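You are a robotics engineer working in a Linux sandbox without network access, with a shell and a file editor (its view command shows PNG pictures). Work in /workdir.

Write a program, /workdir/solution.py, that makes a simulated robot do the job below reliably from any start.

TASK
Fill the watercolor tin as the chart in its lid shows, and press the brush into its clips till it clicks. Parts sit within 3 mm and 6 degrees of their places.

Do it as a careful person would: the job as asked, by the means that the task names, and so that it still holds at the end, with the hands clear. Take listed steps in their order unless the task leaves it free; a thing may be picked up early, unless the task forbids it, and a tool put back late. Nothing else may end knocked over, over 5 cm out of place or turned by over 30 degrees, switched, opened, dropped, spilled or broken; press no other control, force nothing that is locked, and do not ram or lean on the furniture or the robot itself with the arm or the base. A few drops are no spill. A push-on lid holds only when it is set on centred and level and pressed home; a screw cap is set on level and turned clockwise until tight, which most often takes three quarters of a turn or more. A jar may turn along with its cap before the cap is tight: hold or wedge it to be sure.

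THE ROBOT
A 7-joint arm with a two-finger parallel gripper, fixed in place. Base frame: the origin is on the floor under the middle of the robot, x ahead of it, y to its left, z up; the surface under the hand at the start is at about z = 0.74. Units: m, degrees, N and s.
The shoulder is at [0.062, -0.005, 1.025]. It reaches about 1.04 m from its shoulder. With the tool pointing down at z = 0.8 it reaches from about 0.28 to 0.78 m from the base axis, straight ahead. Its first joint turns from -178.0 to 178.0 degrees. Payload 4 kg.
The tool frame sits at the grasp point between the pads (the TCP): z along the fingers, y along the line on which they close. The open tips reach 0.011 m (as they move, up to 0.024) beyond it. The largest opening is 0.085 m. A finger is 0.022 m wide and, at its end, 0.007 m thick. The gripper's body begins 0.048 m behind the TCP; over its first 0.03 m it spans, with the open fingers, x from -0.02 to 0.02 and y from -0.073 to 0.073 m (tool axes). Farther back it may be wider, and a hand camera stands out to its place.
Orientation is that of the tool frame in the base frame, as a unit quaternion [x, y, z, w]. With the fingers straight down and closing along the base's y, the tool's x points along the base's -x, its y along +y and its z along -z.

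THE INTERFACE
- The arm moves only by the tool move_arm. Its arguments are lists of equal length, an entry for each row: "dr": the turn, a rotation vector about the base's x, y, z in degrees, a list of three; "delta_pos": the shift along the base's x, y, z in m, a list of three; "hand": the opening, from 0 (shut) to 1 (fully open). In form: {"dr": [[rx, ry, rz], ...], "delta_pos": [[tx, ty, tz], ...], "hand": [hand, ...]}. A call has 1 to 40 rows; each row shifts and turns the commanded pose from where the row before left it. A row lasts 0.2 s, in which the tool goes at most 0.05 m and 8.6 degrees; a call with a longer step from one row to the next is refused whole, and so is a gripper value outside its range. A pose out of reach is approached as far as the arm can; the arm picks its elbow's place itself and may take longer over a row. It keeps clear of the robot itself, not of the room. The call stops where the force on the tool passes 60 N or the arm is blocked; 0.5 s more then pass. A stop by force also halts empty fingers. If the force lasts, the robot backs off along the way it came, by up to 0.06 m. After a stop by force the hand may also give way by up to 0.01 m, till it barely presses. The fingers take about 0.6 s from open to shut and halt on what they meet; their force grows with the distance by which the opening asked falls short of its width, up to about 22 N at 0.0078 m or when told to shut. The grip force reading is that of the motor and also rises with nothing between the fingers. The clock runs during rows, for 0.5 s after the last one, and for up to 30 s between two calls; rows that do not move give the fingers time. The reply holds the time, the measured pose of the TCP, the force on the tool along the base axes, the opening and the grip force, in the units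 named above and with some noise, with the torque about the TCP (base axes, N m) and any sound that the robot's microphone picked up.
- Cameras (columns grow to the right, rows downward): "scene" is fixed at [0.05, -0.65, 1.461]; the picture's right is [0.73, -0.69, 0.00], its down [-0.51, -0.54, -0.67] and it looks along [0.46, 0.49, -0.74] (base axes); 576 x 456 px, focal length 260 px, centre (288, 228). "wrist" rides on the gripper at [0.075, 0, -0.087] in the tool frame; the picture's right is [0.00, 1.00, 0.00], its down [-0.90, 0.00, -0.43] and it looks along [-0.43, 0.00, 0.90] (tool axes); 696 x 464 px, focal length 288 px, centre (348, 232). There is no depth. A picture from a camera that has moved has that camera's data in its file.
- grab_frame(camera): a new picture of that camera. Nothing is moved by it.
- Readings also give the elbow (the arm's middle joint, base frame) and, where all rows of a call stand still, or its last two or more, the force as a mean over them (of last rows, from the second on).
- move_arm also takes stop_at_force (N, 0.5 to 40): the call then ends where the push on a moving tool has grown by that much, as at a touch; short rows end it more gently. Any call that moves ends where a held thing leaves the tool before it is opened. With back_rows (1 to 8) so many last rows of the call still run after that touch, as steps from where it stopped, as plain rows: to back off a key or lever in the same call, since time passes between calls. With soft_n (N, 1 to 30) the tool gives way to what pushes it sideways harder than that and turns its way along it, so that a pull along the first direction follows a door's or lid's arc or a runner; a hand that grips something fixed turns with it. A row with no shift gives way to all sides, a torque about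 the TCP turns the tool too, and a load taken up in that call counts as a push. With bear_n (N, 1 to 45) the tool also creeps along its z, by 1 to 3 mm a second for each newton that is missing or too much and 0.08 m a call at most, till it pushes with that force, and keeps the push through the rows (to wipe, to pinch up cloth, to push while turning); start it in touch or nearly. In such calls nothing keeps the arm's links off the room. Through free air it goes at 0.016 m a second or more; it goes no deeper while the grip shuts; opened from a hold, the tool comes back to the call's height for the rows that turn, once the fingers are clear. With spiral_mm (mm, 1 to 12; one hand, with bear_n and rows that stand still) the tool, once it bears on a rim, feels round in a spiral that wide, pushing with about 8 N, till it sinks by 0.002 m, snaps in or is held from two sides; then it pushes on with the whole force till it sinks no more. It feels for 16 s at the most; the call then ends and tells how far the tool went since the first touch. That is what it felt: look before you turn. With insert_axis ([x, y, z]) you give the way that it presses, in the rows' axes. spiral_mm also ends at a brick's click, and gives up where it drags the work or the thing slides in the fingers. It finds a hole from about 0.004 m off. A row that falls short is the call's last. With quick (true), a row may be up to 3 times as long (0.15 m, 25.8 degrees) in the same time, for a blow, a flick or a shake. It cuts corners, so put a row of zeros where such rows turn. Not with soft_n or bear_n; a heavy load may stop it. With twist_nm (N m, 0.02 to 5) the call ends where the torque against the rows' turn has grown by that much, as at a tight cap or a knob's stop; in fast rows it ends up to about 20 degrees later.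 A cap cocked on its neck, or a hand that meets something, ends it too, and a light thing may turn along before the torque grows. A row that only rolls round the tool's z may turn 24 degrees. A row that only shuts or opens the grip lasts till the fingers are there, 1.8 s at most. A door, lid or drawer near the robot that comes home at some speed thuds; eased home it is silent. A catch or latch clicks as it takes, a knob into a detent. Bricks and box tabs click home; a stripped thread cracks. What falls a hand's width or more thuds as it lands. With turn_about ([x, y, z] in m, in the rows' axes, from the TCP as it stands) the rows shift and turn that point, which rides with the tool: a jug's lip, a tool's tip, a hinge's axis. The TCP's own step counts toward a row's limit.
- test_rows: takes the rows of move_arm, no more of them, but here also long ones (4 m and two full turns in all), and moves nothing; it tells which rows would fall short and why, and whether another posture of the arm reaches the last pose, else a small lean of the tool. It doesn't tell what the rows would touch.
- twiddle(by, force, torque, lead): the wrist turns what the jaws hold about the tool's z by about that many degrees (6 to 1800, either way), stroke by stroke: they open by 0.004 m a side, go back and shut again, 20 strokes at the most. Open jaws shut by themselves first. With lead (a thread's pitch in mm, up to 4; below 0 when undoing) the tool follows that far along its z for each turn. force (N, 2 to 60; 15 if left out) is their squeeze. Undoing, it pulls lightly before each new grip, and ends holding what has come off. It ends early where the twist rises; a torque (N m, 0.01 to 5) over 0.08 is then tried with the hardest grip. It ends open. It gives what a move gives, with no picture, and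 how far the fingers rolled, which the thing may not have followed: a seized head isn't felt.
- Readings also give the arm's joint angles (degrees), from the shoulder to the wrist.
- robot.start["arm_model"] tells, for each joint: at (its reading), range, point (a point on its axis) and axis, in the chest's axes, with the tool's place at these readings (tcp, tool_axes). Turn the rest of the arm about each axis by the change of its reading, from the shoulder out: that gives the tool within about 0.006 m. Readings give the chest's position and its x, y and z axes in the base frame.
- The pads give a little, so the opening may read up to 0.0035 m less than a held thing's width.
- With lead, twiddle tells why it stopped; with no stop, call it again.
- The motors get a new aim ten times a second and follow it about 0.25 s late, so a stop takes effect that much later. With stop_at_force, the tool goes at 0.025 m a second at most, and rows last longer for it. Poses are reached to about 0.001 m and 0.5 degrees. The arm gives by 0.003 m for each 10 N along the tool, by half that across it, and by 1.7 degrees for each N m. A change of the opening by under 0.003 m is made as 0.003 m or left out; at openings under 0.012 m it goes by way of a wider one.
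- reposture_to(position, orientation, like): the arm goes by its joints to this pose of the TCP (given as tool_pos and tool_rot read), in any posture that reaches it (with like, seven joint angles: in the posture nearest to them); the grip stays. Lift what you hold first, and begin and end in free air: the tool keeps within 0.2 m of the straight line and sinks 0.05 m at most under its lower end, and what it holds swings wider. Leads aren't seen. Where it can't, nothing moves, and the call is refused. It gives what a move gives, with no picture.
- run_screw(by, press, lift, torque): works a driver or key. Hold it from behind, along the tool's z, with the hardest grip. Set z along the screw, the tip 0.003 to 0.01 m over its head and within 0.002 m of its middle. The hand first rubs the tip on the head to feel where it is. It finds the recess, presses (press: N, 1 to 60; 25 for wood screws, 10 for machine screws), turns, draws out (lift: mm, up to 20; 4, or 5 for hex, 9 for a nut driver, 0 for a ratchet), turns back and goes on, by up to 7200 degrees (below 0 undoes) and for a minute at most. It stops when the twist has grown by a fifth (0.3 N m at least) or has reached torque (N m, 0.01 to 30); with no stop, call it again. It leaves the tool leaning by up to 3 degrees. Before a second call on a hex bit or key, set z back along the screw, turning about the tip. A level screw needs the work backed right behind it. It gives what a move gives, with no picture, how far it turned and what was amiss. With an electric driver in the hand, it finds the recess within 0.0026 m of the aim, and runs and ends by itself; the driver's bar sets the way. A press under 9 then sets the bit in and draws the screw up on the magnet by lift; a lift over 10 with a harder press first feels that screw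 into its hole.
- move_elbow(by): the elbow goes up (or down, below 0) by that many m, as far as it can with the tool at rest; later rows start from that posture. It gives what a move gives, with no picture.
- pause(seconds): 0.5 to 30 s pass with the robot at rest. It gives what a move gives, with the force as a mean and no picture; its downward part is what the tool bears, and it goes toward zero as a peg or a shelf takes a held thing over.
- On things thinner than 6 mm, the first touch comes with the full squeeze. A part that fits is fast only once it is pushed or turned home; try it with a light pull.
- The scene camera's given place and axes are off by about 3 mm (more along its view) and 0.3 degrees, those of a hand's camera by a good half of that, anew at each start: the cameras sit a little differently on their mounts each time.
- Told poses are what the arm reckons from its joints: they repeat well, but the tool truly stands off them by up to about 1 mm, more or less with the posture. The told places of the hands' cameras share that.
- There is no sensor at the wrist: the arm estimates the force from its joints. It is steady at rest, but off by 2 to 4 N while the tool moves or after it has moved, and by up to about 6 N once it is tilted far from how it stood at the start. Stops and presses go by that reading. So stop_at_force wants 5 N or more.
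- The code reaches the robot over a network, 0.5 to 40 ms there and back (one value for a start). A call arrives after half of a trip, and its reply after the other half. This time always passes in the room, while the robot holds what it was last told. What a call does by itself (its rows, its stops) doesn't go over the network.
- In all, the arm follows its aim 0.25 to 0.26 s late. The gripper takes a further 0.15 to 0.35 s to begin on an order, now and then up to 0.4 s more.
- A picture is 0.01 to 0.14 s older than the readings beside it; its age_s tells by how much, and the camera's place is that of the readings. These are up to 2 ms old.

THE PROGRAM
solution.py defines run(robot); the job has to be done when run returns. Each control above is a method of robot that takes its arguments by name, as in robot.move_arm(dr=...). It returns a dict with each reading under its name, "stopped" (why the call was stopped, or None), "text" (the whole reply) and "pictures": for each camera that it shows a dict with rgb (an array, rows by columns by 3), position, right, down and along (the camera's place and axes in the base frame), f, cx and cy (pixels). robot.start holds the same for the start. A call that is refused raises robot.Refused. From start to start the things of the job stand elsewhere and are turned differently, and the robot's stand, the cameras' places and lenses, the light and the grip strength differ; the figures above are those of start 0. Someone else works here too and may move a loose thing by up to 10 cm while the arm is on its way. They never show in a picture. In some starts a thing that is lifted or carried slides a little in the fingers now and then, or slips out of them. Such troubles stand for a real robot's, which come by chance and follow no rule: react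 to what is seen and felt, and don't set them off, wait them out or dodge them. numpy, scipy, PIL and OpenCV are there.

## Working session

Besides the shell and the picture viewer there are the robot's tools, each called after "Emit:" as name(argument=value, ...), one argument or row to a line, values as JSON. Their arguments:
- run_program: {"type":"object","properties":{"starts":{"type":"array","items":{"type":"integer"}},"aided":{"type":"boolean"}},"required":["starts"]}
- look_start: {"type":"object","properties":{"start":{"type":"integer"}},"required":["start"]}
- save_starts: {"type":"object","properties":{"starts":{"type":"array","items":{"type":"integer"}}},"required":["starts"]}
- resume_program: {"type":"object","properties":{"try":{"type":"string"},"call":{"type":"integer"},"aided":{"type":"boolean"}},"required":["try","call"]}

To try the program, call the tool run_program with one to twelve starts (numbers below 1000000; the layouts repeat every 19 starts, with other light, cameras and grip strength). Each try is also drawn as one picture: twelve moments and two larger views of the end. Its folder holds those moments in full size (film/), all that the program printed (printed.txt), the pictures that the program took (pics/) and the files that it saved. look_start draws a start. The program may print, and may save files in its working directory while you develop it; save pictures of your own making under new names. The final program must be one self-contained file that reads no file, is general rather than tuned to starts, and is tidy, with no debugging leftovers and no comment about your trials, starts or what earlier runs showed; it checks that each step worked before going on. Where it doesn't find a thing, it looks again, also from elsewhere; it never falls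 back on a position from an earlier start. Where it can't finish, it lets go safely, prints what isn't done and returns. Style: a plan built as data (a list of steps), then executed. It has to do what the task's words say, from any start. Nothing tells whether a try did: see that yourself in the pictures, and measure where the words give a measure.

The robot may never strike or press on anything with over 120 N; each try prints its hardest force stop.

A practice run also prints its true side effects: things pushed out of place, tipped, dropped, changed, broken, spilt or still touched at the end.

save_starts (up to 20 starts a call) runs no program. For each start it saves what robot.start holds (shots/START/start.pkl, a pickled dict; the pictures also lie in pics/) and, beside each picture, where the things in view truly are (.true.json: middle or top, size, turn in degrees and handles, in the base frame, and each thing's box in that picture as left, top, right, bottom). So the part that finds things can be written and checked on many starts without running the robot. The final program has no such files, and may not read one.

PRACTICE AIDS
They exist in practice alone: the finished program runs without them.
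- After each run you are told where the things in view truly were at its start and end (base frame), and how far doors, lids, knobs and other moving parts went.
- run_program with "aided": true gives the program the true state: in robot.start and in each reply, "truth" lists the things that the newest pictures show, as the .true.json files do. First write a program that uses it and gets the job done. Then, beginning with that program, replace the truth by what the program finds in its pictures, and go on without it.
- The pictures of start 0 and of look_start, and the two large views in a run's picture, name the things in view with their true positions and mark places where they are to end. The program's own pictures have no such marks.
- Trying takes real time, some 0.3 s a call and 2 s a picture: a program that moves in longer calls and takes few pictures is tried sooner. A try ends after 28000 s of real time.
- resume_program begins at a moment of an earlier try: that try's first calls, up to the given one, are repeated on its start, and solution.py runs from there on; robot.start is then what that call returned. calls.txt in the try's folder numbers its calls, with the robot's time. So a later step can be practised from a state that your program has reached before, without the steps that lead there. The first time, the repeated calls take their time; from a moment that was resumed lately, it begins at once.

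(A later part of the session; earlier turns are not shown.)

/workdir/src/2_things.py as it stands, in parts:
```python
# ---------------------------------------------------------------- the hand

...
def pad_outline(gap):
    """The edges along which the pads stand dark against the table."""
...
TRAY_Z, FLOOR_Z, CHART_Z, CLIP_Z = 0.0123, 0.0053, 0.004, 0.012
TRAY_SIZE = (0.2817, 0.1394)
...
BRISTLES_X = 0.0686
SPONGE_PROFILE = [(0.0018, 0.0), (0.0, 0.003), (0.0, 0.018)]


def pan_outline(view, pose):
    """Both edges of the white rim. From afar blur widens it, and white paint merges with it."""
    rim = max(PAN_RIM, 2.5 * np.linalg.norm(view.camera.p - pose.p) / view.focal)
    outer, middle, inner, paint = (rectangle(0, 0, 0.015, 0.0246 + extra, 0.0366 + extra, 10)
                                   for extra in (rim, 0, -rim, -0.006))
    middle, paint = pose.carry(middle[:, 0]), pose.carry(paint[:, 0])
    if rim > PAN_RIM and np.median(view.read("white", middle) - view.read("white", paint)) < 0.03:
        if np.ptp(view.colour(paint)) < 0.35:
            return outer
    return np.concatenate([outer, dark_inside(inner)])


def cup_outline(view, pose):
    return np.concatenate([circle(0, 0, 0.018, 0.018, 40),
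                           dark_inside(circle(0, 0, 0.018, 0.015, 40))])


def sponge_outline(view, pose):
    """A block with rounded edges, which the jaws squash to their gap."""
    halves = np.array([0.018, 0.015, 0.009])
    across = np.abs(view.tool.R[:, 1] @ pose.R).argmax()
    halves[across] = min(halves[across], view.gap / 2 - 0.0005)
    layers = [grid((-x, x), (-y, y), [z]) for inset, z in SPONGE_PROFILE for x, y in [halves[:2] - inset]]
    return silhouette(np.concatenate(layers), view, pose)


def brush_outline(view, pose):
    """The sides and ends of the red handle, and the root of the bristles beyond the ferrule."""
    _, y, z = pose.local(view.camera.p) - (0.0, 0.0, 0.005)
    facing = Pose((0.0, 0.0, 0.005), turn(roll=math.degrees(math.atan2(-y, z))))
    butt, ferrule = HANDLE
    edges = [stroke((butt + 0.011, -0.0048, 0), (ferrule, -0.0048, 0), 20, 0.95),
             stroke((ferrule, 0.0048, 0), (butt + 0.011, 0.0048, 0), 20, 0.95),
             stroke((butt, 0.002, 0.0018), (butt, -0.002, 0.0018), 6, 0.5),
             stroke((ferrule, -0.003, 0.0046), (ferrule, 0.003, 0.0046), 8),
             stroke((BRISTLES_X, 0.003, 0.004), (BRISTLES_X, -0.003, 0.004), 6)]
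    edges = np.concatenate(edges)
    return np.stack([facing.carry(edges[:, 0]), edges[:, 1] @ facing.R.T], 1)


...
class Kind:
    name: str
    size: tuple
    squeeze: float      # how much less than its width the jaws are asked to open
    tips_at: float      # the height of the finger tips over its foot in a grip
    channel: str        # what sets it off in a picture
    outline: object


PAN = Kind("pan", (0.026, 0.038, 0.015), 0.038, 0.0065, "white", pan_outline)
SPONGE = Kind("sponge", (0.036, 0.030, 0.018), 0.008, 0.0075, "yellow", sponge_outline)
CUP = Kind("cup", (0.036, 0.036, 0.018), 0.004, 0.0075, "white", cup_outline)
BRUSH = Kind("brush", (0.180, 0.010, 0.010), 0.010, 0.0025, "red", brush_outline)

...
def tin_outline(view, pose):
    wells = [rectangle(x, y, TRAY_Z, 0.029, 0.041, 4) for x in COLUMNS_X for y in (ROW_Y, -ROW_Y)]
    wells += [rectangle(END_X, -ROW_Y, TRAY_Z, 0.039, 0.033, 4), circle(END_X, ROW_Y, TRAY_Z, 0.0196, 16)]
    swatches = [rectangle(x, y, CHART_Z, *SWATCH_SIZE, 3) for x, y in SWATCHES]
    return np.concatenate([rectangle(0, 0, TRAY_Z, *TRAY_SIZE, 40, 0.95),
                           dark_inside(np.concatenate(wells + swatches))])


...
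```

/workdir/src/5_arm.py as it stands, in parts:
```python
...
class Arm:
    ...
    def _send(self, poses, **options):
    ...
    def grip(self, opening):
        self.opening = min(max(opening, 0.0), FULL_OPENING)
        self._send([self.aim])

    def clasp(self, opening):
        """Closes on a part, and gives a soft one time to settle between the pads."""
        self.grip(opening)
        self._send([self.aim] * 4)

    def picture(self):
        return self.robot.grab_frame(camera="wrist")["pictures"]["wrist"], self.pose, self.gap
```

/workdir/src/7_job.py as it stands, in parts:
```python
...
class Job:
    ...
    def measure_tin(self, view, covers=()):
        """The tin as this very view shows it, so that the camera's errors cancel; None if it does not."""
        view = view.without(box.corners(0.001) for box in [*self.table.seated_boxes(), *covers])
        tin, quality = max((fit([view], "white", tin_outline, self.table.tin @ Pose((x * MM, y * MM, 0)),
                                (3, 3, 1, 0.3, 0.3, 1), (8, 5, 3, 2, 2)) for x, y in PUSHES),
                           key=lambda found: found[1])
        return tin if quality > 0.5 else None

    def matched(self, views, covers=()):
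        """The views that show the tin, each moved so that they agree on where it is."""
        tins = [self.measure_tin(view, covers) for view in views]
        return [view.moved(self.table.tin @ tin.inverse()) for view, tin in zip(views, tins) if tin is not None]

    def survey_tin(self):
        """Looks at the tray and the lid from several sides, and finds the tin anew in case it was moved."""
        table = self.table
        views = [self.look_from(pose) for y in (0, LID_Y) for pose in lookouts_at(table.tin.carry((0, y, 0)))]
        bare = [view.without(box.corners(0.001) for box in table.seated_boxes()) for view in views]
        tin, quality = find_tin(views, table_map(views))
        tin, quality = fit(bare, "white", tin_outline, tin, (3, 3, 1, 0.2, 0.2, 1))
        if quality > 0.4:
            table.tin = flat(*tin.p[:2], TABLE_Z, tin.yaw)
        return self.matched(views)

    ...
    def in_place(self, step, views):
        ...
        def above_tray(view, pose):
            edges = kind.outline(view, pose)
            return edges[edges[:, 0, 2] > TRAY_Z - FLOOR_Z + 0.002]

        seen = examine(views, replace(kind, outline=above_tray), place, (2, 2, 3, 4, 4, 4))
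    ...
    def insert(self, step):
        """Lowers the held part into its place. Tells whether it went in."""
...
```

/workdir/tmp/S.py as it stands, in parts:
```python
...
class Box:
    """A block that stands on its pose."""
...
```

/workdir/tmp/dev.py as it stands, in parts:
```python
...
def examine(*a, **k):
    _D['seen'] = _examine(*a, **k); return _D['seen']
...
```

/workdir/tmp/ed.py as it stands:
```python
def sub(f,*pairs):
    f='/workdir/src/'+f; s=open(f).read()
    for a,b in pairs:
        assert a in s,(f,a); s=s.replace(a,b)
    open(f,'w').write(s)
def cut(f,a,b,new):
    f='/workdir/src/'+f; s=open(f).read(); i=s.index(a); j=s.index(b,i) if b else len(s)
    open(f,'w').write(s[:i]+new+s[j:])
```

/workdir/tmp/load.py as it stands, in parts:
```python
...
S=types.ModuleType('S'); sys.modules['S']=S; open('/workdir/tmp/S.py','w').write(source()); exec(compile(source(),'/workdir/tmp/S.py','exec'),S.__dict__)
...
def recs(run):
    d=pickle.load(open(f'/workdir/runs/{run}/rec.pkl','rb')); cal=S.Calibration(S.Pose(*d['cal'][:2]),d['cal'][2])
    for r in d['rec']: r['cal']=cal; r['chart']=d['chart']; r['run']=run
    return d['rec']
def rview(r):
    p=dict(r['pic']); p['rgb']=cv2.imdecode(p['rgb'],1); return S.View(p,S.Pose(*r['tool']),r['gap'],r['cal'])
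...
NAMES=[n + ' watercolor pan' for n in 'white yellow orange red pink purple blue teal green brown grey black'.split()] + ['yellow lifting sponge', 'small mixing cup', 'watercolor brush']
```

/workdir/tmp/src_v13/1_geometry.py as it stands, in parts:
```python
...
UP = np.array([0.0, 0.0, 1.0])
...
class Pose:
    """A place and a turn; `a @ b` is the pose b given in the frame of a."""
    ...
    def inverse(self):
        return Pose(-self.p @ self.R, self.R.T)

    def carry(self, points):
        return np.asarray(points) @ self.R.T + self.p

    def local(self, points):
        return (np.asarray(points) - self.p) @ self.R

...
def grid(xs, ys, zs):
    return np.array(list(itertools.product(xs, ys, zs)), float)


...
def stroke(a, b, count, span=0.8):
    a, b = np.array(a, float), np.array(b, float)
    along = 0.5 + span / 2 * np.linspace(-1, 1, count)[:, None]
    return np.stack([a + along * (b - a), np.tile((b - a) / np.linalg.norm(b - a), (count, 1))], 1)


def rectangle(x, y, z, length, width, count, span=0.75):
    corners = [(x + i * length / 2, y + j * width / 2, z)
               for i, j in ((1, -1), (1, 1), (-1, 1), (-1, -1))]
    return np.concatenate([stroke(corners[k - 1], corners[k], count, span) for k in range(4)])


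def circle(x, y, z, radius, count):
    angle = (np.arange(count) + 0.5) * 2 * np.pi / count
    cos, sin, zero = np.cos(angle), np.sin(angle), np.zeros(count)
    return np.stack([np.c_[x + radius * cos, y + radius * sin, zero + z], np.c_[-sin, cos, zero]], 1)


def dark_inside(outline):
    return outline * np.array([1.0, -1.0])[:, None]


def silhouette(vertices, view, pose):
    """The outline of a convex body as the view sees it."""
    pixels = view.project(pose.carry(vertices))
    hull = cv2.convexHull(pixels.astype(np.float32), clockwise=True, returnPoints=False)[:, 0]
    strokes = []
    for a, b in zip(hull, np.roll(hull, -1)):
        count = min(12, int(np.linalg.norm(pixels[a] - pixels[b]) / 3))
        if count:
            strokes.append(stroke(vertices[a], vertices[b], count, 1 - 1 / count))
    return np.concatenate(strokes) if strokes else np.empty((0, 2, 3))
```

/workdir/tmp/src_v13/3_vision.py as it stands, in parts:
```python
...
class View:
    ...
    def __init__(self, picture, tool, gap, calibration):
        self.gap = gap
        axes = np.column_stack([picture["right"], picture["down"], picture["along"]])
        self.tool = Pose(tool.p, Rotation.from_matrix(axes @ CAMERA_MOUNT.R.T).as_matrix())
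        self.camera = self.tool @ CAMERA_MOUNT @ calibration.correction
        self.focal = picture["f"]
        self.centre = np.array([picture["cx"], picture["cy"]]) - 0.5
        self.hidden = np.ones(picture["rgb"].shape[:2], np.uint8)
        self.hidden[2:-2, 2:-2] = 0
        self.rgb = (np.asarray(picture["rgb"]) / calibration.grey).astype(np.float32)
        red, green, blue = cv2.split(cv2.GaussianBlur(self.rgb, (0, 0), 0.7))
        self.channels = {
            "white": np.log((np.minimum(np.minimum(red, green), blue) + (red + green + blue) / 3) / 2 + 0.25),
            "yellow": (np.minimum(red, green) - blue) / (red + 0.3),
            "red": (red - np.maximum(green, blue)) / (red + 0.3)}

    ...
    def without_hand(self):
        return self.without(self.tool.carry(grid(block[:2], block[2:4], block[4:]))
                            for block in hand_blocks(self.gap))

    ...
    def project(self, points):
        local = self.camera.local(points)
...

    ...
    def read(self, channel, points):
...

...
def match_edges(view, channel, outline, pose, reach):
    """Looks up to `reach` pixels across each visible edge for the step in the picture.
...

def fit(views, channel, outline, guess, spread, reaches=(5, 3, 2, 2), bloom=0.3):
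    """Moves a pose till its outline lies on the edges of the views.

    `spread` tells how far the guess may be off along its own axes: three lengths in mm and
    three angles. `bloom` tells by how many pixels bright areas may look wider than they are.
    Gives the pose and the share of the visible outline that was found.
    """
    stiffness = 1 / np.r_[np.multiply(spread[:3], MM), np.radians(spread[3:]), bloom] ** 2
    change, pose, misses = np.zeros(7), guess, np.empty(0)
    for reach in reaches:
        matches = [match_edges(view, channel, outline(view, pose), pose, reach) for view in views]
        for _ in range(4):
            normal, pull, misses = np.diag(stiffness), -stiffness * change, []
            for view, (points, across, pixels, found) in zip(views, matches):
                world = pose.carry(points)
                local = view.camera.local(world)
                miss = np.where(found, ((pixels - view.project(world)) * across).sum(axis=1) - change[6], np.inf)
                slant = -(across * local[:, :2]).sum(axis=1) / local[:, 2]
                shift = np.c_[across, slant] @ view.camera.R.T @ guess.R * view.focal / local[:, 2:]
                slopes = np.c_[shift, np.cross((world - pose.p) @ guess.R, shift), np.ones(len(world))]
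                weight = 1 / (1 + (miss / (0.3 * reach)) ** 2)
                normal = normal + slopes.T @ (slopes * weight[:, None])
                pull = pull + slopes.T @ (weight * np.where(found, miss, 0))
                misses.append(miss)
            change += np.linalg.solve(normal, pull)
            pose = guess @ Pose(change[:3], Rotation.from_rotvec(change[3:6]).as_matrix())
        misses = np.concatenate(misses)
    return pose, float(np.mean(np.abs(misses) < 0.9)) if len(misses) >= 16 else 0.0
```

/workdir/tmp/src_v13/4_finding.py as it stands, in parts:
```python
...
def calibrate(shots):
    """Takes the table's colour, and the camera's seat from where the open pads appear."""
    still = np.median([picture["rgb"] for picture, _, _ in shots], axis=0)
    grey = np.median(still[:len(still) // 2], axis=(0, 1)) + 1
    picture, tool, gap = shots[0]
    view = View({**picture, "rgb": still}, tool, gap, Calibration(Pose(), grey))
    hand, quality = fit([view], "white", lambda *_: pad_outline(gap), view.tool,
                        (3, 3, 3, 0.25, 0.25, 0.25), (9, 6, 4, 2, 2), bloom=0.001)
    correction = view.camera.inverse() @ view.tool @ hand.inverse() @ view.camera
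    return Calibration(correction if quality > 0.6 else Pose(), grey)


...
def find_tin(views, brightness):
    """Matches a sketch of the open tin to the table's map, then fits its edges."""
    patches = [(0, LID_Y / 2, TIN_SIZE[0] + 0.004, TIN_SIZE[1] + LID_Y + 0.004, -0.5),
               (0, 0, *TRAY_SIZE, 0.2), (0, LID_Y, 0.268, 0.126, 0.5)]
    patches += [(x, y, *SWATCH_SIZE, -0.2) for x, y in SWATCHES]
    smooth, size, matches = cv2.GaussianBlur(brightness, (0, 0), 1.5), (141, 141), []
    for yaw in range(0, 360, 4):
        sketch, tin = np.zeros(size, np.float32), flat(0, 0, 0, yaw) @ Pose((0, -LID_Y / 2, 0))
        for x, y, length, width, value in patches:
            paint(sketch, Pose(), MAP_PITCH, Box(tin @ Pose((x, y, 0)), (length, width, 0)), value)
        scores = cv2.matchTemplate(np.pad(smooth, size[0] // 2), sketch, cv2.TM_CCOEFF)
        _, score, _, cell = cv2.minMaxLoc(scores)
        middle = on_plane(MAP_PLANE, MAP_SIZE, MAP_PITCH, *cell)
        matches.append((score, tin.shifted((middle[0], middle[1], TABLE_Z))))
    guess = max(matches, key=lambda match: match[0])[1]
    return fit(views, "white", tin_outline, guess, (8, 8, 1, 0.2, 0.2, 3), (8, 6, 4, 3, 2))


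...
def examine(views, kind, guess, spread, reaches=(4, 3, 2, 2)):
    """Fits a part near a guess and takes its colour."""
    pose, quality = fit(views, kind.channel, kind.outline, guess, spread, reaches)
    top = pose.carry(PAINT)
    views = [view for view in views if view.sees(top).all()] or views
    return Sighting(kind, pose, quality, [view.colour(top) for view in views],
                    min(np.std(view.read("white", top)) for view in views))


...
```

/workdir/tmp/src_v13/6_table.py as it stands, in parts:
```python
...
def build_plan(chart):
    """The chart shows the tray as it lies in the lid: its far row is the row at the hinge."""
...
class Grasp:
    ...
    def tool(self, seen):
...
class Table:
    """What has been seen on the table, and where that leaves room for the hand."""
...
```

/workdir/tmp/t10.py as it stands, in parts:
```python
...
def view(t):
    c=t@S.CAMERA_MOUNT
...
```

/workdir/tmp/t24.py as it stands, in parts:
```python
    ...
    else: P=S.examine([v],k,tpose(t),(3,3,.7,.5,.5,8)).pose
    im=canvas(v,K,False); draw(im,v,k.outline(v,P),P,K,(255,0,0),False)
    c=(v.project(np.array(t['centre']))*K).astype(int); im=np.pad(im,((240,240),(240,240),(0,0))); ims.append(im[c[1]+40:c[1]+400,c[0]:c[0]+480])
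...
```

Emit:
resume_program(
  try="015_start32",
  call=75,
)

```text
start 32: the program ran to its end; ended at 339 s after 192 calls; force stops 0; side effects: none; picture: runs/018_start32/film.png
truly, at the start (base frame, m): watercolor tin middle [0.613, 0.101, 0.75], turned -83.0 degrees; teal watercolor pan middle [0.393, 0.201, 0.747], turned 178.0 degrees; red watercolor pan middle [0.445, 0.433, 0.747], turned 76.0 degrees; black watercolor pan middle [0.649, 0.387, 0.747], turned -52.0 degrees; yellow watercolor pan middle [0.412, 0.372, 0.747], turned 105.0 degrees; pink watercolor pan middle [0.574, 0.423, 0.747], turned 101.0 degrees; brown watercolor pan middle [0.689, 0.328, 0.747], turned 5.0 degrees; green watercolor pan middle [0.394, -0.156, 0.747], turned 58.0 degrees; white watercolor pan middle [0.646, -0.331, 0.747], turned 5.0 degrees; purple watercolor pan middle [0.44, 0.002, 0.747], turned 54.0 degrees; orange watercolor pan middle [0.529, -0.337, 0.747], turned -178.0 degrees; grey watercolor pan middle [0.681, -0.112, 0.747], turned -73.0 degrees; blue watercolor pan middle [0.813, -0.076, 0.747], turned 78.0 degrees; small mixing cup middle [0.732, -0.389, 0.749], turned -167.0 degrees; yellow lifting sponge middle [0.644, 0.462, 0.749], turned -41.0 degrees; watercolor brush middle [0.607, -0.19, 0.754], turned -107.0 degrees
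truly, at the end (base frame, m): watercolor tin middle [0.613, 0.101, 0.75], turned -83.0 degrees; teal watercolor pan middle [0.393, 0.201, 0.747], turned 178.0 degrees; red watercolor pan middle [0.445, 0.433, 0.747], turned 76.0 degrees; black watercolor pan middle [0.649, 0.387, 0.747], turned -52.0 degrees; yellow watercolor pan middle [0.412, 0.372, 0.747], turned 105.0 degrees; pink watercolor pan middle [0.574, 0.423, 0.747], turned 101.0 degrees; brown watercolor pan middle [0.689, 0.328, 0.747], turned 5.0 degrees; green watercolor pan middle [0.394, -0.156, 0.747], turned 58.0 degrees; white watercolor pan middle [0.646, -0.331, 0.747], turned 5.0 degrees; purple watercolor pan middle [0.44, 0.002, 0.747], turned 54.0 degrees; orange watercolor pan middle [0.529, -0.337, 0.747], turned -178.0 degrees; grey watercolor pan middle [0.681, -0.112, 0.747], turned -73.0 degrees; blue watercolor pan middle [0.813, -0.076, 0.747], turned 78.0 degrees; small mixing cup middle [0.732, -0.389, 0.749], turned -167.0 degrees; yellow lifting sponge middle [0.585, 0.334, 0.749], turned -38.0 degrees; watercolor brush middle [0.607, -0.19, 0.754], turned -107.0 degrees
```

```bash
cd /workdir && paste <(sort -s -k1,1 runs/017_start32/log.txt) <(sort -s -k1,1 runs/018_start32/log.txt)
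```

```text
10 26.9/6 | 28.3/7* 30.4/2 28.3/0	10 21.3/7 | 22.0/6 22.0/5 22.0/5
10 26.9/7 | 29.7/6* 30.1/11* 28.0/4	10 21.3/7 | 22.0/5 22.0/5 22.0/5
10 27.6/4 | 27.6/4 28.0/4 27.6/4	10 21.7/6 | 22.0/5 22.0/5 22.0/6
10 28.3/4 | 27.6/4 27.6/4 27.6/4	10 21.7/6 | 21.7/6 21.7/6 21.7/5
10 27.6/6 | 35.7/2* 24.1/12 30.8/2*	10 21.7/6 | 21.7/6 21.7/5 21.7/5
10 28.0/4 | 28.0/4 28.0/4 28.0/3	10 21.7/6 | 21.7/6 21.7/5 21.7/6
10 26.2/6 | 28.7/8* 29.0/8* 28.0/4*	10 22.0/6 | 22.0/5 22.0/6 22.0/6
10 26.9/7 | 28.0/8* 30.1/9* 27.6/1	10 22.0/5 | 22.0/5 22.0/5 22.0/5
12 29.0/5 | 26.2/6 26.2/5 26.2/6	12 21.3/6 | 20.3/8 20.3/8 20.3/7
12 25.5/6 | 25.9/6 25.9/5 25.9/6	12 20.3/8 | 20.3/8 20.3/8 20.3/7
12 26.2/6 | 25.9/5 25.9/6 25.5/6	12 20.3/7 | 20.3/8 20.3/8 20.3/8
12 25.9/6 | 25.9/6 25.9/6 25.9/6	12 20.3/9 | 20.3/8 20.3/8 20.3/8
12 25.5/7 | 25.9/6 25.9/6 25.9/6	12 21.3/6 | 20.3/8 20.3/7 20.3/7
12 26.2/6 | 25.5/6 25.5/6 25.5/7	12 19.9/9 | 20.6/7 20.6/7 20.6/7
12 26.2/5 | 25.5/6 25.5/6 25.5/6	12 21.3/7 | 20.3/8 20.3/8 20.3/7
12 24.8/7 | 25.5/3 26.2/5 26.2/6	12 21.3/6 | 20.3/8 20.3/8 20.3/8
14 24.5/8 | 24.5/8 24.5/7 24.5/8	14 19.2/11 | 19.2/10 19.2/11 19.2/11
14 24.5/8 | 24.5/8 24.5/8 24.5/8	14 19.2/12 | 19.6/10 19.6/10 19.6/9
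14 25.2/7 | 25.2/7 25.2/8 25.2/7	14 19.6/10 | 19.6/10 19.6/10 19.6/10
14 25.5/6 | 24.5/8 24.5/8 24.5/8	14 19.6/10 | 19.6/10 19.6/10 19.6/10
14 24.5/8 | 24.5/8 24.5/8 24.5/8	14 19.2/11 | 19.2/10 19.2/10 19.2/10
14 24.1/9 | 24.8/8 24.8/8 24.8/8	14 19.6/10 | 19.6/11 19.6/10 19.6/11
14 24.1/6 | 24.8/8 24.8/7 24.8/7	14 19.2/11 | 19.6/10 19.6/10 19.6/10
14 25.5/7 | 24.5/7 24.5/8 24.5/8	14 20.3/8 | 19.6/10 19.6/11 19.6/10
17 22.7/9 | 23.1/11 23.1/11 23.1/10	17 18.9/12 | 18.5/14 18.5/13 18.5/13
17 24.1/10 | 23.1/10 23.1/11 23.1/11	17 19.2/11 | 18.5/14 18.5/14 18.5/14
17 22.7/12 | 22.7/12 22.7/12 22.7/12	17 19.2/12 | 18.9/13 18.9/14 18.9/13
17 24.1/9 | 23.1/10 23.1/11 23.1/11	17 18.9/11 | 18.5/13 18.5/13 18.5/13
17 24.1/10 | 23.1/10 23.1/10 23.1/11	17 18.9/12 | 18.5/13 18.5/13 18.5/13
17 23.1/10 | 22.7/11 22.7/11 22.7/11	17 17.5/12 | 18.5/13 18.5/14 18.5/14
17 22.7/10 | 23.1/11 23.1/11 23.1/11	17 18.9/11 | 18.5/14 18.5/14 18.5/13
17 23.1/10 | 23.1/11 23.1/10 23.1/11	17 18.9/12 | 18.5/14 18.5/14 18.5/14
```

```bash
cd /workdir && python3 - <<'E'
import sys; sys.path.insert(0,'tmp')
from ed import *
sub('5_arm.py',('''        self.grip(opening)
        self._send([self.aim] * 4)
''','''        self.grip(opening)
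        for _ in range(4):
            self._send([self.aim] * 3)
            if not self.stopped:
                break
'''))
sub('2_things.py',('(0.036, 0.030, 0.018), 0.008,','(0.036, 0.030, 0.018), 0.013,'))
# outlines by channel
sub('3_vision.py',('def fit(views, channel, outline, guess','def fit(views, outline, guess'),
('matches = [match_edges(view, channel, outline(view, pose), pose, reach) for view in views]',
 'matches = [(view, *match_edges(view, channel, edges, pose, reach))\n                   for view in views for channel, edges in outline(view, pose).items()]'),
('for view, (points, across, pixels, found) in zip(views, matches):','for view, points, across, pixels, found in matches:'))
sub('4_finding.py',('fit([view], "white", lambda *_: pad_outline(gap)','fit([view], lambda *_: {"white": pad_outline(gap)}'),
('fit(views, "white", tin_outline','fit(views, tin_outline'),('fit(views, kind.channel, kind.outline','fit(views, kind.outline'))
sub('7_job.py',('fit([view], "white", tin_outline','fit([view], tin_outline'),('fit(bare, "white", tin_outline','fit(bare, tin_outline'),
('''            edges = kind.outline(view, pose)
            return edges[edges[:, 0, 2] > TRAY_Z - FLOOR_Z + 0.002]
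''','''            return {channel: edges[edges[:, 0, 2] > TRAY_Z - FLOOR_Z + 0.002]
                    for channel, edges in kind.outline(view, pose).items()}
'''))
sub('2_things.py',('''            return outer
    return np.concatenate([outer, dark_inside(inner)])''','''            return {"white": outer}
    return {"white": np.concatenate([outer, dark_inside(inner)])}'''),
('''    return np.concatenate([circle(0, 0, 0.018, 0.018, 40),
                           dark_inside(circle(0, 0, 0.018, 0.015, 40))])''','''    outer, inner = circle(0, 0, 0.018, 0.018, 40), circle(0, 0, 0.018, 0.015, 40)
    return {"white": np.concatenate([outer, dark_inside(inner)])}'''),
('return silhouette(np.concatenate(layers), view, pose)','return {"yellow": silhouette(np.concatenate(layers), view, pose)}'),
('return np.stack([facing.carry(edges[:, 0]), edges[:, 1] @ facing.R.T], 1)','return {"red": np.stack([facing.carry(edges[:, 0]), edges[:, 1] @ facing.R.T], 1)}'),
('    channel: str        # what sets it off in a picture\n    outline: object','    outline: object     # gives, for a view and a pose, the edges that each channel of the picture shows'),
(' "white", pan_outline',' pan_outline'),(' "yellow", sponge_outline',' sponge_outline'),(' "white", cup_outline',' cup_outline'),(' "red", brush_outline',' brush_outline'),
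('''    return np.concatenate([rectangle(0, 0, TRAY_Z, *TRAY_SIZE, 40, 0.95),
                           dark_inside(np.concatenate(wells + swatches))])''','''    tray = rectangle(0, 0, TRAY_Z, *TRAY_SIZE, 40, 0.95)
    return {"white": np.concatenate([tray, dark_inside(np.concatenate(wells + swatches))])}'''))
E
sed -i 's/draw(im,v,k.outline(v,P),P,K/draw(im,v,np.concatenate(list(k.outline(v,P).values())),P,K/' tmp/t24.py
cat > tmp/mk_sp.py <<'E'
# collects matched view sets for the sponge's seat check
from load import *
import os,sys
from multiprocessing import Pool
class J(S.Job):
    def __init__(s): pass
def work(run):
    try: R=recs(run)
    except TypeError: return []
    out=[]; plan=S.build_plan(R[0]['chart']); groups={}
    for i,r in enumerate(R):
        if r['tag']=='check_seat' and 'sponge' in r['name']:
            key=groups.get('last') if R[i-1]['tag']=='check_seat' else r['n']; groups['last']=key; groups.setdefault(key,[]).append(r)
        elif r['tag'].startswith('tin'): groups.setdefault(r['tag'],[]).append(r)
    groups.pop('last',None)
    for key,G in groups.items():
        ts=[r['truth'][NAMES[12]] for r in G if r['truth'] and NAMES[12] in r['truth']]
        j=J(); j.table=S.Table(S.Pose(*G[-1]['tin']),None,plan); j.table.seated=[plan[i] for i in G[0]['seated']]
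        place=j.table.tin@plan[12].place
        vs=j.matched([rview(r).without_hand() for r in G],[S.Box(place,S.SPONGE.size)])
        near=ts and np.linalg.norm(np.array(ts[-1]['centre'][:2])-place.p[:2])<0.008
        st='empty' if not near else 'seated' if ts[-1]['centre'][2]<0.7546 and ts[-1]['tilt']%180<3 else 'stuck'
        if st=='empty' and (len(out)>2 or 'start25' in run): continue
        for v in vs: v.rgb=v.rgb.astype(np.float16); v.channels={k:c.astype(np.float16) for k,c in v.channels.items()}
        if vs: out.append((run,key,st,ts and (ts[-1]['centre'][2],ts[-1]['tilt']),place,vs))
    return out
runs=[os.path.basename(r) for a in sys.argv[1:] for r in sorted(glob.glob('/workdir/runs/'+a)) if os.path.exists(r+'/rec.pkl')]
O=sum(Pool(2).map(work,runs),[])
pickle.dump(O,open('sp.pkl','wb'))
import collections; print(collections.Counter((o[2],len(o[5])>2) for o in O))
E
cd tmp && time python3 mk_sp.py '013*' '015*' '012_start2[168]' ; ls -la sp.pkl; free -g
```

```text
Counter({('seated', True): 26, ('seated', False): 21, ('stuck', False): 14, ('stuck', True): 9, ('empty', True): 5})
-rw-r--r-- 1 agent agent 1301702041 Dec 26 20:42 sp.pkl
               total        used        free      shared  buff/cache   available
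Mem:               3           0           2           0           1           3
Swap:              0           0           0
real	0m23.729s
user	0m40.929s
sys	0m4.404s
```

```bash
cd /workdir/tmp && python3 - <<'E'
s=open('mk_sp.py').read()
s=s.replace("for v in vs: v.rgb=v.rgb.astype(np.float16); v.channels={k:c.astype(np.float16) for k,c in v.channels.items()}",
"""for v in vs:
            x,y=np.clip(v.project(place.p).astype(int)-80,0,400+200*np.array([1,0])); c=np.s_[y:y+160,x:x+160]
            v.rgb=v.rgb[c].copy(); v.hidden=v.hidden[c].copy(); v.channels={k:a[c].copy() for k,a in v.channels.items()}; v.centre=v.centre-(x,y)""")
open('mk_sp.py','w').write(s)
E
python3 mk_sp.py '013*' '015*' '012_start2[168]' ; ls -la sp.pkl
cat > t31.py <<'E'
from load import *
import sys
from dataclasses import replace
O=pickle.load(open('sp.pkl','rb'))
def rect_edges(a,b,z,n=10,span=.75):
    c=[(a,-b,z),(a,b,z),(-a,b,z),(-a,-b,z)]
    return [(np.array(nv,float),S.stroke(c[k-1],c[k],n,span)) for k,nv in enumerate([(0,-1,0),(1,0,0),(0,1,0),(-1,0,0)])]
def old(view,pose):
    e=S.sponge_outline(view,pose)['yellow']; return {'yellow':e[e[:,0,2]>0.009]}
def mk(sil,inset=0.0003,zc=0.0177):
    def f(view,pose):
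        cam=pose.local(view.camera.p); d={sil:[np.empty((0,2,3))],'white':[np.empty((0,2,3))]}
        for n,e in rect_edges(.018-inset,.015-inset,zc):
            ray=cam-e[5,0]; s=n@ray/np.linalg.norm(ray)
            if s>0.12: d['white'].append(e)
            elif s<0.0: d[sil].append(e)
        return {k:np.concatenate(v) for k,v in d.items()}
    return f
def allg(view,pose): return {'g':np.concatenate([e for n,e in rect_edges(.0177,.0147,.0177)])}
for o in O:
    for v in o[5]:
        r,g,b=cv2.split(cv2.GaussianBlur(v.rgb,(0,0),.7)); v.channels['chroma']=(np.minimum(r,g)-b)*.6
        v.channels['g']=(g*1.5+r*.5-b*1.4)*.5
V={'old':old,'crease':mk('yellow'),'chroma':mk('chroma'),'g':allg}
for name,f in V.items():
  for spread,reach in (((2,2,3,4,4,4),(4,3,2,2)),((2,2,3,7,7,4),(5,4,3,2,2))):
    print('==',name,spread)
    rows={}
    for run,key,st,t,place,vs in O:
        s=S.examine(vs,replace(S.SPONGE,outline=f),place,spread,reach)
        off=place.inverse()@s.pose; top=off.carry(S.grid((-.018,.018),(-.015,.015),[.018]))[:,2].max()-.018
        mid=place.local(s.middle)-(0,0,.009)
        rows.setdefault((len(vs)>2,st),[]).append([*(mid*1000),off.tilt,top*1000,s.quality])
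    for k in sorted(rows):
        a=np.array(rows[k]); print('  ','far ' if k[0] else 'near',k[1][:5],len(a),' '.join(f"{n} {a[:,i].min():.1f}/{np.median(a[:,i]):.1f}/{a[:,i].max():.1f}" for i,n in enumerate(['x','y','z','tilt','top'])),'q',np.percentile(a[:,5],[0,50,100]).round(2))
E
python3 t31.py
```

```text
Counter({('seated', True): 26, ('seated', False): 21, ('stuck', False): 14, ('stuck', True): 9, ('empty', True): 5})
-rw-r--r-- 1 agent agent 190479831 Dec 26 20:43 sp.pkl
== old (2, 2, 3, 4, 4, 4)
   near seate 21 x -1.4/-0.3/2.0 y -0.3/0.2/0.8 z -0.9/-0.3/0.4 tilt 0.1/0.8/1.6 top -0.8/0.1/0.6 q [0.7  0.82 0.86]
   near stuck 14 x -4.2/-0.7/3.1 y -0.2/0.0/0.5 z 1.8/2.4/3.0 tilt 1.0/3.4/4.7 top 2.4/3.5/4.3 q [0.6  0.8  0.88]
   far  empty 5 x -1.6/-1.5/0.8 y -0.3/-0.2/0.1 z -6.4/-5.8/1.6 tilt 0.9/4.4/5.8 top -4.7/-3.8/2.6 q [0.55 0.6  0.72]
   far  seate 26 x -0.6/-0.1/0.5 y -0.5/0.0/0.8 z -1.2/-0.4/1.3 tilt 0.3/1.3/2.8 top -1.1/0.3/1.6 q [0.76 0.9  0.96]
   far  stuck 9 x -1.9/-0.7/1.1 y -0.7/0.3/0.4 z 0.5/1.2/5.1 tilt 1.5/2.7/5.6 top 1.6/1.9/6.1 q [0.55 0.8  0.89]
== old (2, 2, 3, 7, 7, 4)
   near seate 21 x -1.4/-0.3/2.0 y -0.3/0.2/0.7 z -0.9/-0.2/0.4 tilt 0.2/1.2/2.1 top -0.8/0.4/0.9 q [0.7  0.82 0.86]
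   near stuck 14 x -4.1/-0.6/2.9 y -0.3/0.1/0.5 z 1.4/2.3/3.0 tilt 2.6/6.2/8.0 top 2.9/4.2/5.0 q [0.65 0.84 0.88]
   far  empty 5 x -1.0/-1.0/-0.6 y -0.2/-0.1/0.0 z -8.7/-7.2/-7.0 tilt 12.2/13.0/16.2 top -4.5/-3.2/-2.9 q [0.68 0.71 0.95]
   far  seate 26 x -0.6/-0.1/0.4 y -0.6/0.0/0.8 z -1.2/-0.3/1.3 tilt 0.3/1.8/3.9 top -1.1/0.6/1.7 q [0.75 0.9  0.96]
   far  stuck 9 x -2.0/-0.8/1.6 y 0.0/0.3/0.4 z 0.9/1.2/6.1 tilt 2.4/4.4/8.6 top 2.0/2.6/9.0 q [0.76 0.83 0.94]
== crease (2, 2, 3, 4, 4, 4)
   near seate 21 x -1.2/-0.5/1.3 y -0.4/0.3/1.0 z 0.2/1.0/1.8 tilt 0.1/1.4/5.7 top 0.6/1.6/3.0 q [0.62 0.88 0.94]
   near stuck 14 x -3.4/-0.2/2.3 y -1.4/-0.3/0.2 z -0.8/2.6/3.4 tilt 1.8/8.1/9.8 top 1.1/5.1/6.3 q [0.65 0.82 0.98]
   far  empty 5 x -1.7/-1.4/-0.5 y -1.0/-0.2/-0.1 z -8.9/-5.4/-3.6 tilt 1.3/2.7/4.5 top -7.8/-4.2/-3.1 q [0.4  0.45 0.53]
   far  seate 26 x -0.8/-0.2/1.0 y -0.9/-0.3/0.7 z -1.0/0.1/1.5 tilt 0.4/1.0/2.3 top -0.5/0.5/2.1 q [0.78 0.93 0.98]
   far  stuck 9 x -2.0/-0.5/2.3 y -1.7/0.3/0.5 z 0.1/2.1/3.9 tilt 1.4/7.0/8.7 top 1.6/4.9/6.1 q [0.68 0.89 0.95]
== crease (2, 2, 3, 7, 7, 4)
   near seate 21 x -1.2/-0.5/1.3 y -0.4/0.3/1.1 z 0.2/1.0/1.8 tilt 0.1/1.5/6.7 top 0.6/1.7/3.2 q [0.69 0.88 0.94]
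   near stuck 14 x -3.5/-0.5/2.4 y -1.3/-0.2/0.3 z -0.3/2.7/3.5 tilt 3.0/8.8/10.3 top 2.0/5.5/6.6 q [0.61 0.85 0.99]
   far  empty 5 x -3.0/-1.9/1.5 y -1.5/-0.1/0.0 z -13.3/-5.5/-3.8 tilt 0.6/5.2/7.0 top -13.0/-3.6/-1.2 q [0.41 0.47 0.54]
   far  seate 26 x -0.7/-0.2/1.1 y -0.9/-0.3/0.8 z -1.0/0.1/1.6 tilt 0.4/1.2/2.5 top -0.5/0.5/2.1 q [0.78 0.93 0.98]
   far  stuck 9 x -2.1/-0.6/2.9 y -0.9/0.4/0.5 z 2.1/3.1/6.0 tilt 7.1/9.3/11.3 top 4.9/6.4/10.0 q [0.79 0.93 0.98]
== chroma (2, 2, 3, 4, 4, 4)
   near seate 21 x -0.6/-0.1/0.7 y -0.7/-0.0/0.7 z -0.9/-0.4/0.2 tilt 0.1/0.8/5.7 top -0.7/0.0/1.6 q [0.74 0.99 1.  ]
   near stuck 14 x -3.3/-0.8/2.4 y -1.1/-0.2/0.2 z -0.2/2.2/2.8 tilt 1.9/8.3/10.0 top 2.1/4.9/5.9 q [0.66 0.94 1.  ]
   far  empty 5 x -1.6/-0.9/-0.5 y -1.2/1.1/1.2 z -7.7/-7.5/-6.0 tilt 1.2/1.8/2.0 top -7.2/-7.1/-5.3 q [0.38 0.42 0.53]
   far  seate 26 x -0.8/-0.1/0.9 y -0.7/-0.2/0.9 z -1.0/-0.2/1.6 tilt 0.2/1.1/2.2 top -0.5/0.3/2.0 q [0.91 0.98 1.  ]
   far  stuck 9 x -2.3/-1.0/2.0 y -0.4/0.3/0.6 z 1.9/3.4/4.5 tilt 5.0/8.2/9.1 top 3.8/6.0/7.5 q [0.69 0.98 1.  ]
== chroma (2, 2, 3, 7, 7, 4)
   near seate 21 x -0.6/-0.0/0.7 y -0.8/0.0/1.0 z -1.2/-0.4/0.2 tilt 0.1/0.8/6.3 top -0.6/0.1/1.8 q [0.74 0.99 1.  ]
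   near stuck 14 x -3.3/-1.1/2.5 y -1.0/-0.1/0.3 z 0.1/2.2/2.8 tilt 4.6/8.9/10.5 top 2.5/5.1/6.0 q [0.71 0.94 1.  ]
   far  empty 5 x -1.6/-1.6/-0.5 y -1.2/1.0/1.1 z -8.6/-7.5/-6.0 tilt 1.7/2.6/5.6 top -7.1/-6.4/-4.9 q [0.35 0.41 0.42]
   far  seate 26 x -0.8/-0.1/0.9 y -0.7/-0.1/0.9 z -1.0/-0.2/1.6 tilt 0.3/1.2/2.3 top -0.5/0.3/2.1 q [0.91 0.98 1.  ]
   far  stuck 9 x -2.3/-1.1/2.1 y -0.4/0.3/0.6 z 2.4/3.5/4.7 tilt 7.2/9.0/10.4 top 5.0/6.4/8.1 q [0.9  0.99 1.  ]
== g (2, 2, 3, 4, 4, 4)
   near seate 21 x -0.4/0.0/0.8 y -0.8/-0.1/0.4 z -1.6/-1.0/-0.6 tilt 0.4/1.5/2.3 top -1.1/-0.4/0.0 q [0.76 0.99 1.  ]
   near stuck 14 x -3.6/-1.1/2.4 y -0.6/-0.1/0.5 z 1.2/1.9/2.2 tilt 0.9/6.9/9.4 top 2.1/4.1/5.3 q [0.69 0.83 1.  ]
   far  empty 5 x 1.5/2.0/2.0 y 0.3/2.7/2.8 z 0.3/1.3/1.4 tilt 0.9/1.4/5.0 top 1.7/1.8/2.0 q [0.22 0.23 0.44]
   far  seate 26 x -0.6/-0.0/0.7 y -0.8/-0.2/0.7 z -1.7/-0.9/0.5 tilt 0.6/2.5/4.2 top -0.6/-0.2/0.9 q [0.88 0.97 1.  ]
   far  stuck 9 x -2.7/-1.0/2.6 y -0.3/0.2/0.5 z 1.3/2.1/3.3 tilt 2.1/5.3/9.5 top 2.2/4.5/6.1 q [0.6  0.88 0.99]
== g (2, 2, 3, 7, 7, 4)
   near seate 21 x -0.4/0.0/0.7 y -0.8/-0.1/0.4 z -1.6/-1.0/-0.6 tilt 0.4/1.7/2.6 top -1.0/-0.3/0.1 q [0.76 0.99 1.  ]
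   near stuck 14 x -3.6/-1.2/2.5 y -0.6/-0.1/0.4 z 1.2/2.0/2.3 tilt 1.2/7.6/10.9 top 2.2/4.5/5.9 q [0.74 0.84 1.  ]
   far  empty 5 x 1.9/2.0/2.2 y 0.2/2.6/2.8 z -1.0/1.4/1.5 tilt 1.4/2.0/12.8 top 2.1/2.2/2.9 q [0.22 0.23 0.54]
   far  seate 26 x -0.6/0.0/1.1 y -0.9/-0.2/0.7 z -1.6/-0.8/0.4 tilt 0.7/2.7/9.4 top -0.6/-0.1/3.1 q [0.83 0.97 1.  ]
   far  stuck 9 x -2.7/-1.0/2.7 y -0.3/0.2/0.6 z 1.4/2.2/3.4 tilt 2.3/4.2/10.5 top 2.3/3.4/6.4 q [0.7  0.88 0.98]
```

```bash
cd /workdir && python3 - <<'E'
import sys; sys.path.insert(0,'tmp')
from ed import *
cut('2_things.py','def sponge_outline','def brush_outline','''def sponge_outline(view, pose):
    """The top stands out by its colour, and by its brightness where a side shows below it.

    The jaws squash it to their gap.
    """
    sides = np.array([0.036, 0.030, 0.018])
    across = np.abs(view.tool.R[:, 1] @ pose.R).argmax()
    sides[across] = min(sides[across], view.gap)
    top = rectangle(0, 0, 0.0177, *(sides[:2] - 0.0006), 10)
    rays = pose.local(view.camera.p) - top[:, 0]
    facing = np.sum(np.cross(top[:, 1], UP) * rays, axis=1) / np.linalg.norm(rays, axis=1)
    return {"gold": top[facing < 0], "white": top[facing > 0.12]}


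''')
sub('2_things.py',('SPONGE_PROFILE = [(0.0018, 0.0), (0.0, 0.003), (0.0, 0.018)]\n',''))
cut('1_geometry.py','def silhouette','# ---------------------------------------------------------------- the hand','')
sub('3_vision.py',('''            "yellow": (np.minimum''','''            "gold": np.minimum(red, green) - blue,
            "yellow": (np.minimum'''))
E
./build.sh '_ONLY=[12];_LOOP=4'
```

```text
1548 solution.pyTraceback (most recent call last):
  File "<stdin>", line 19, in <module>
  File "/workdir/tmp/ed.py", line 7, in cut
    f='/workdir/src/'+f; s=open(f).read(); i=s.index(a); j=s.index(b,i) if b else len(s)
                                                           ~~~~~~~^^^^^
ValueError: substring not found
```

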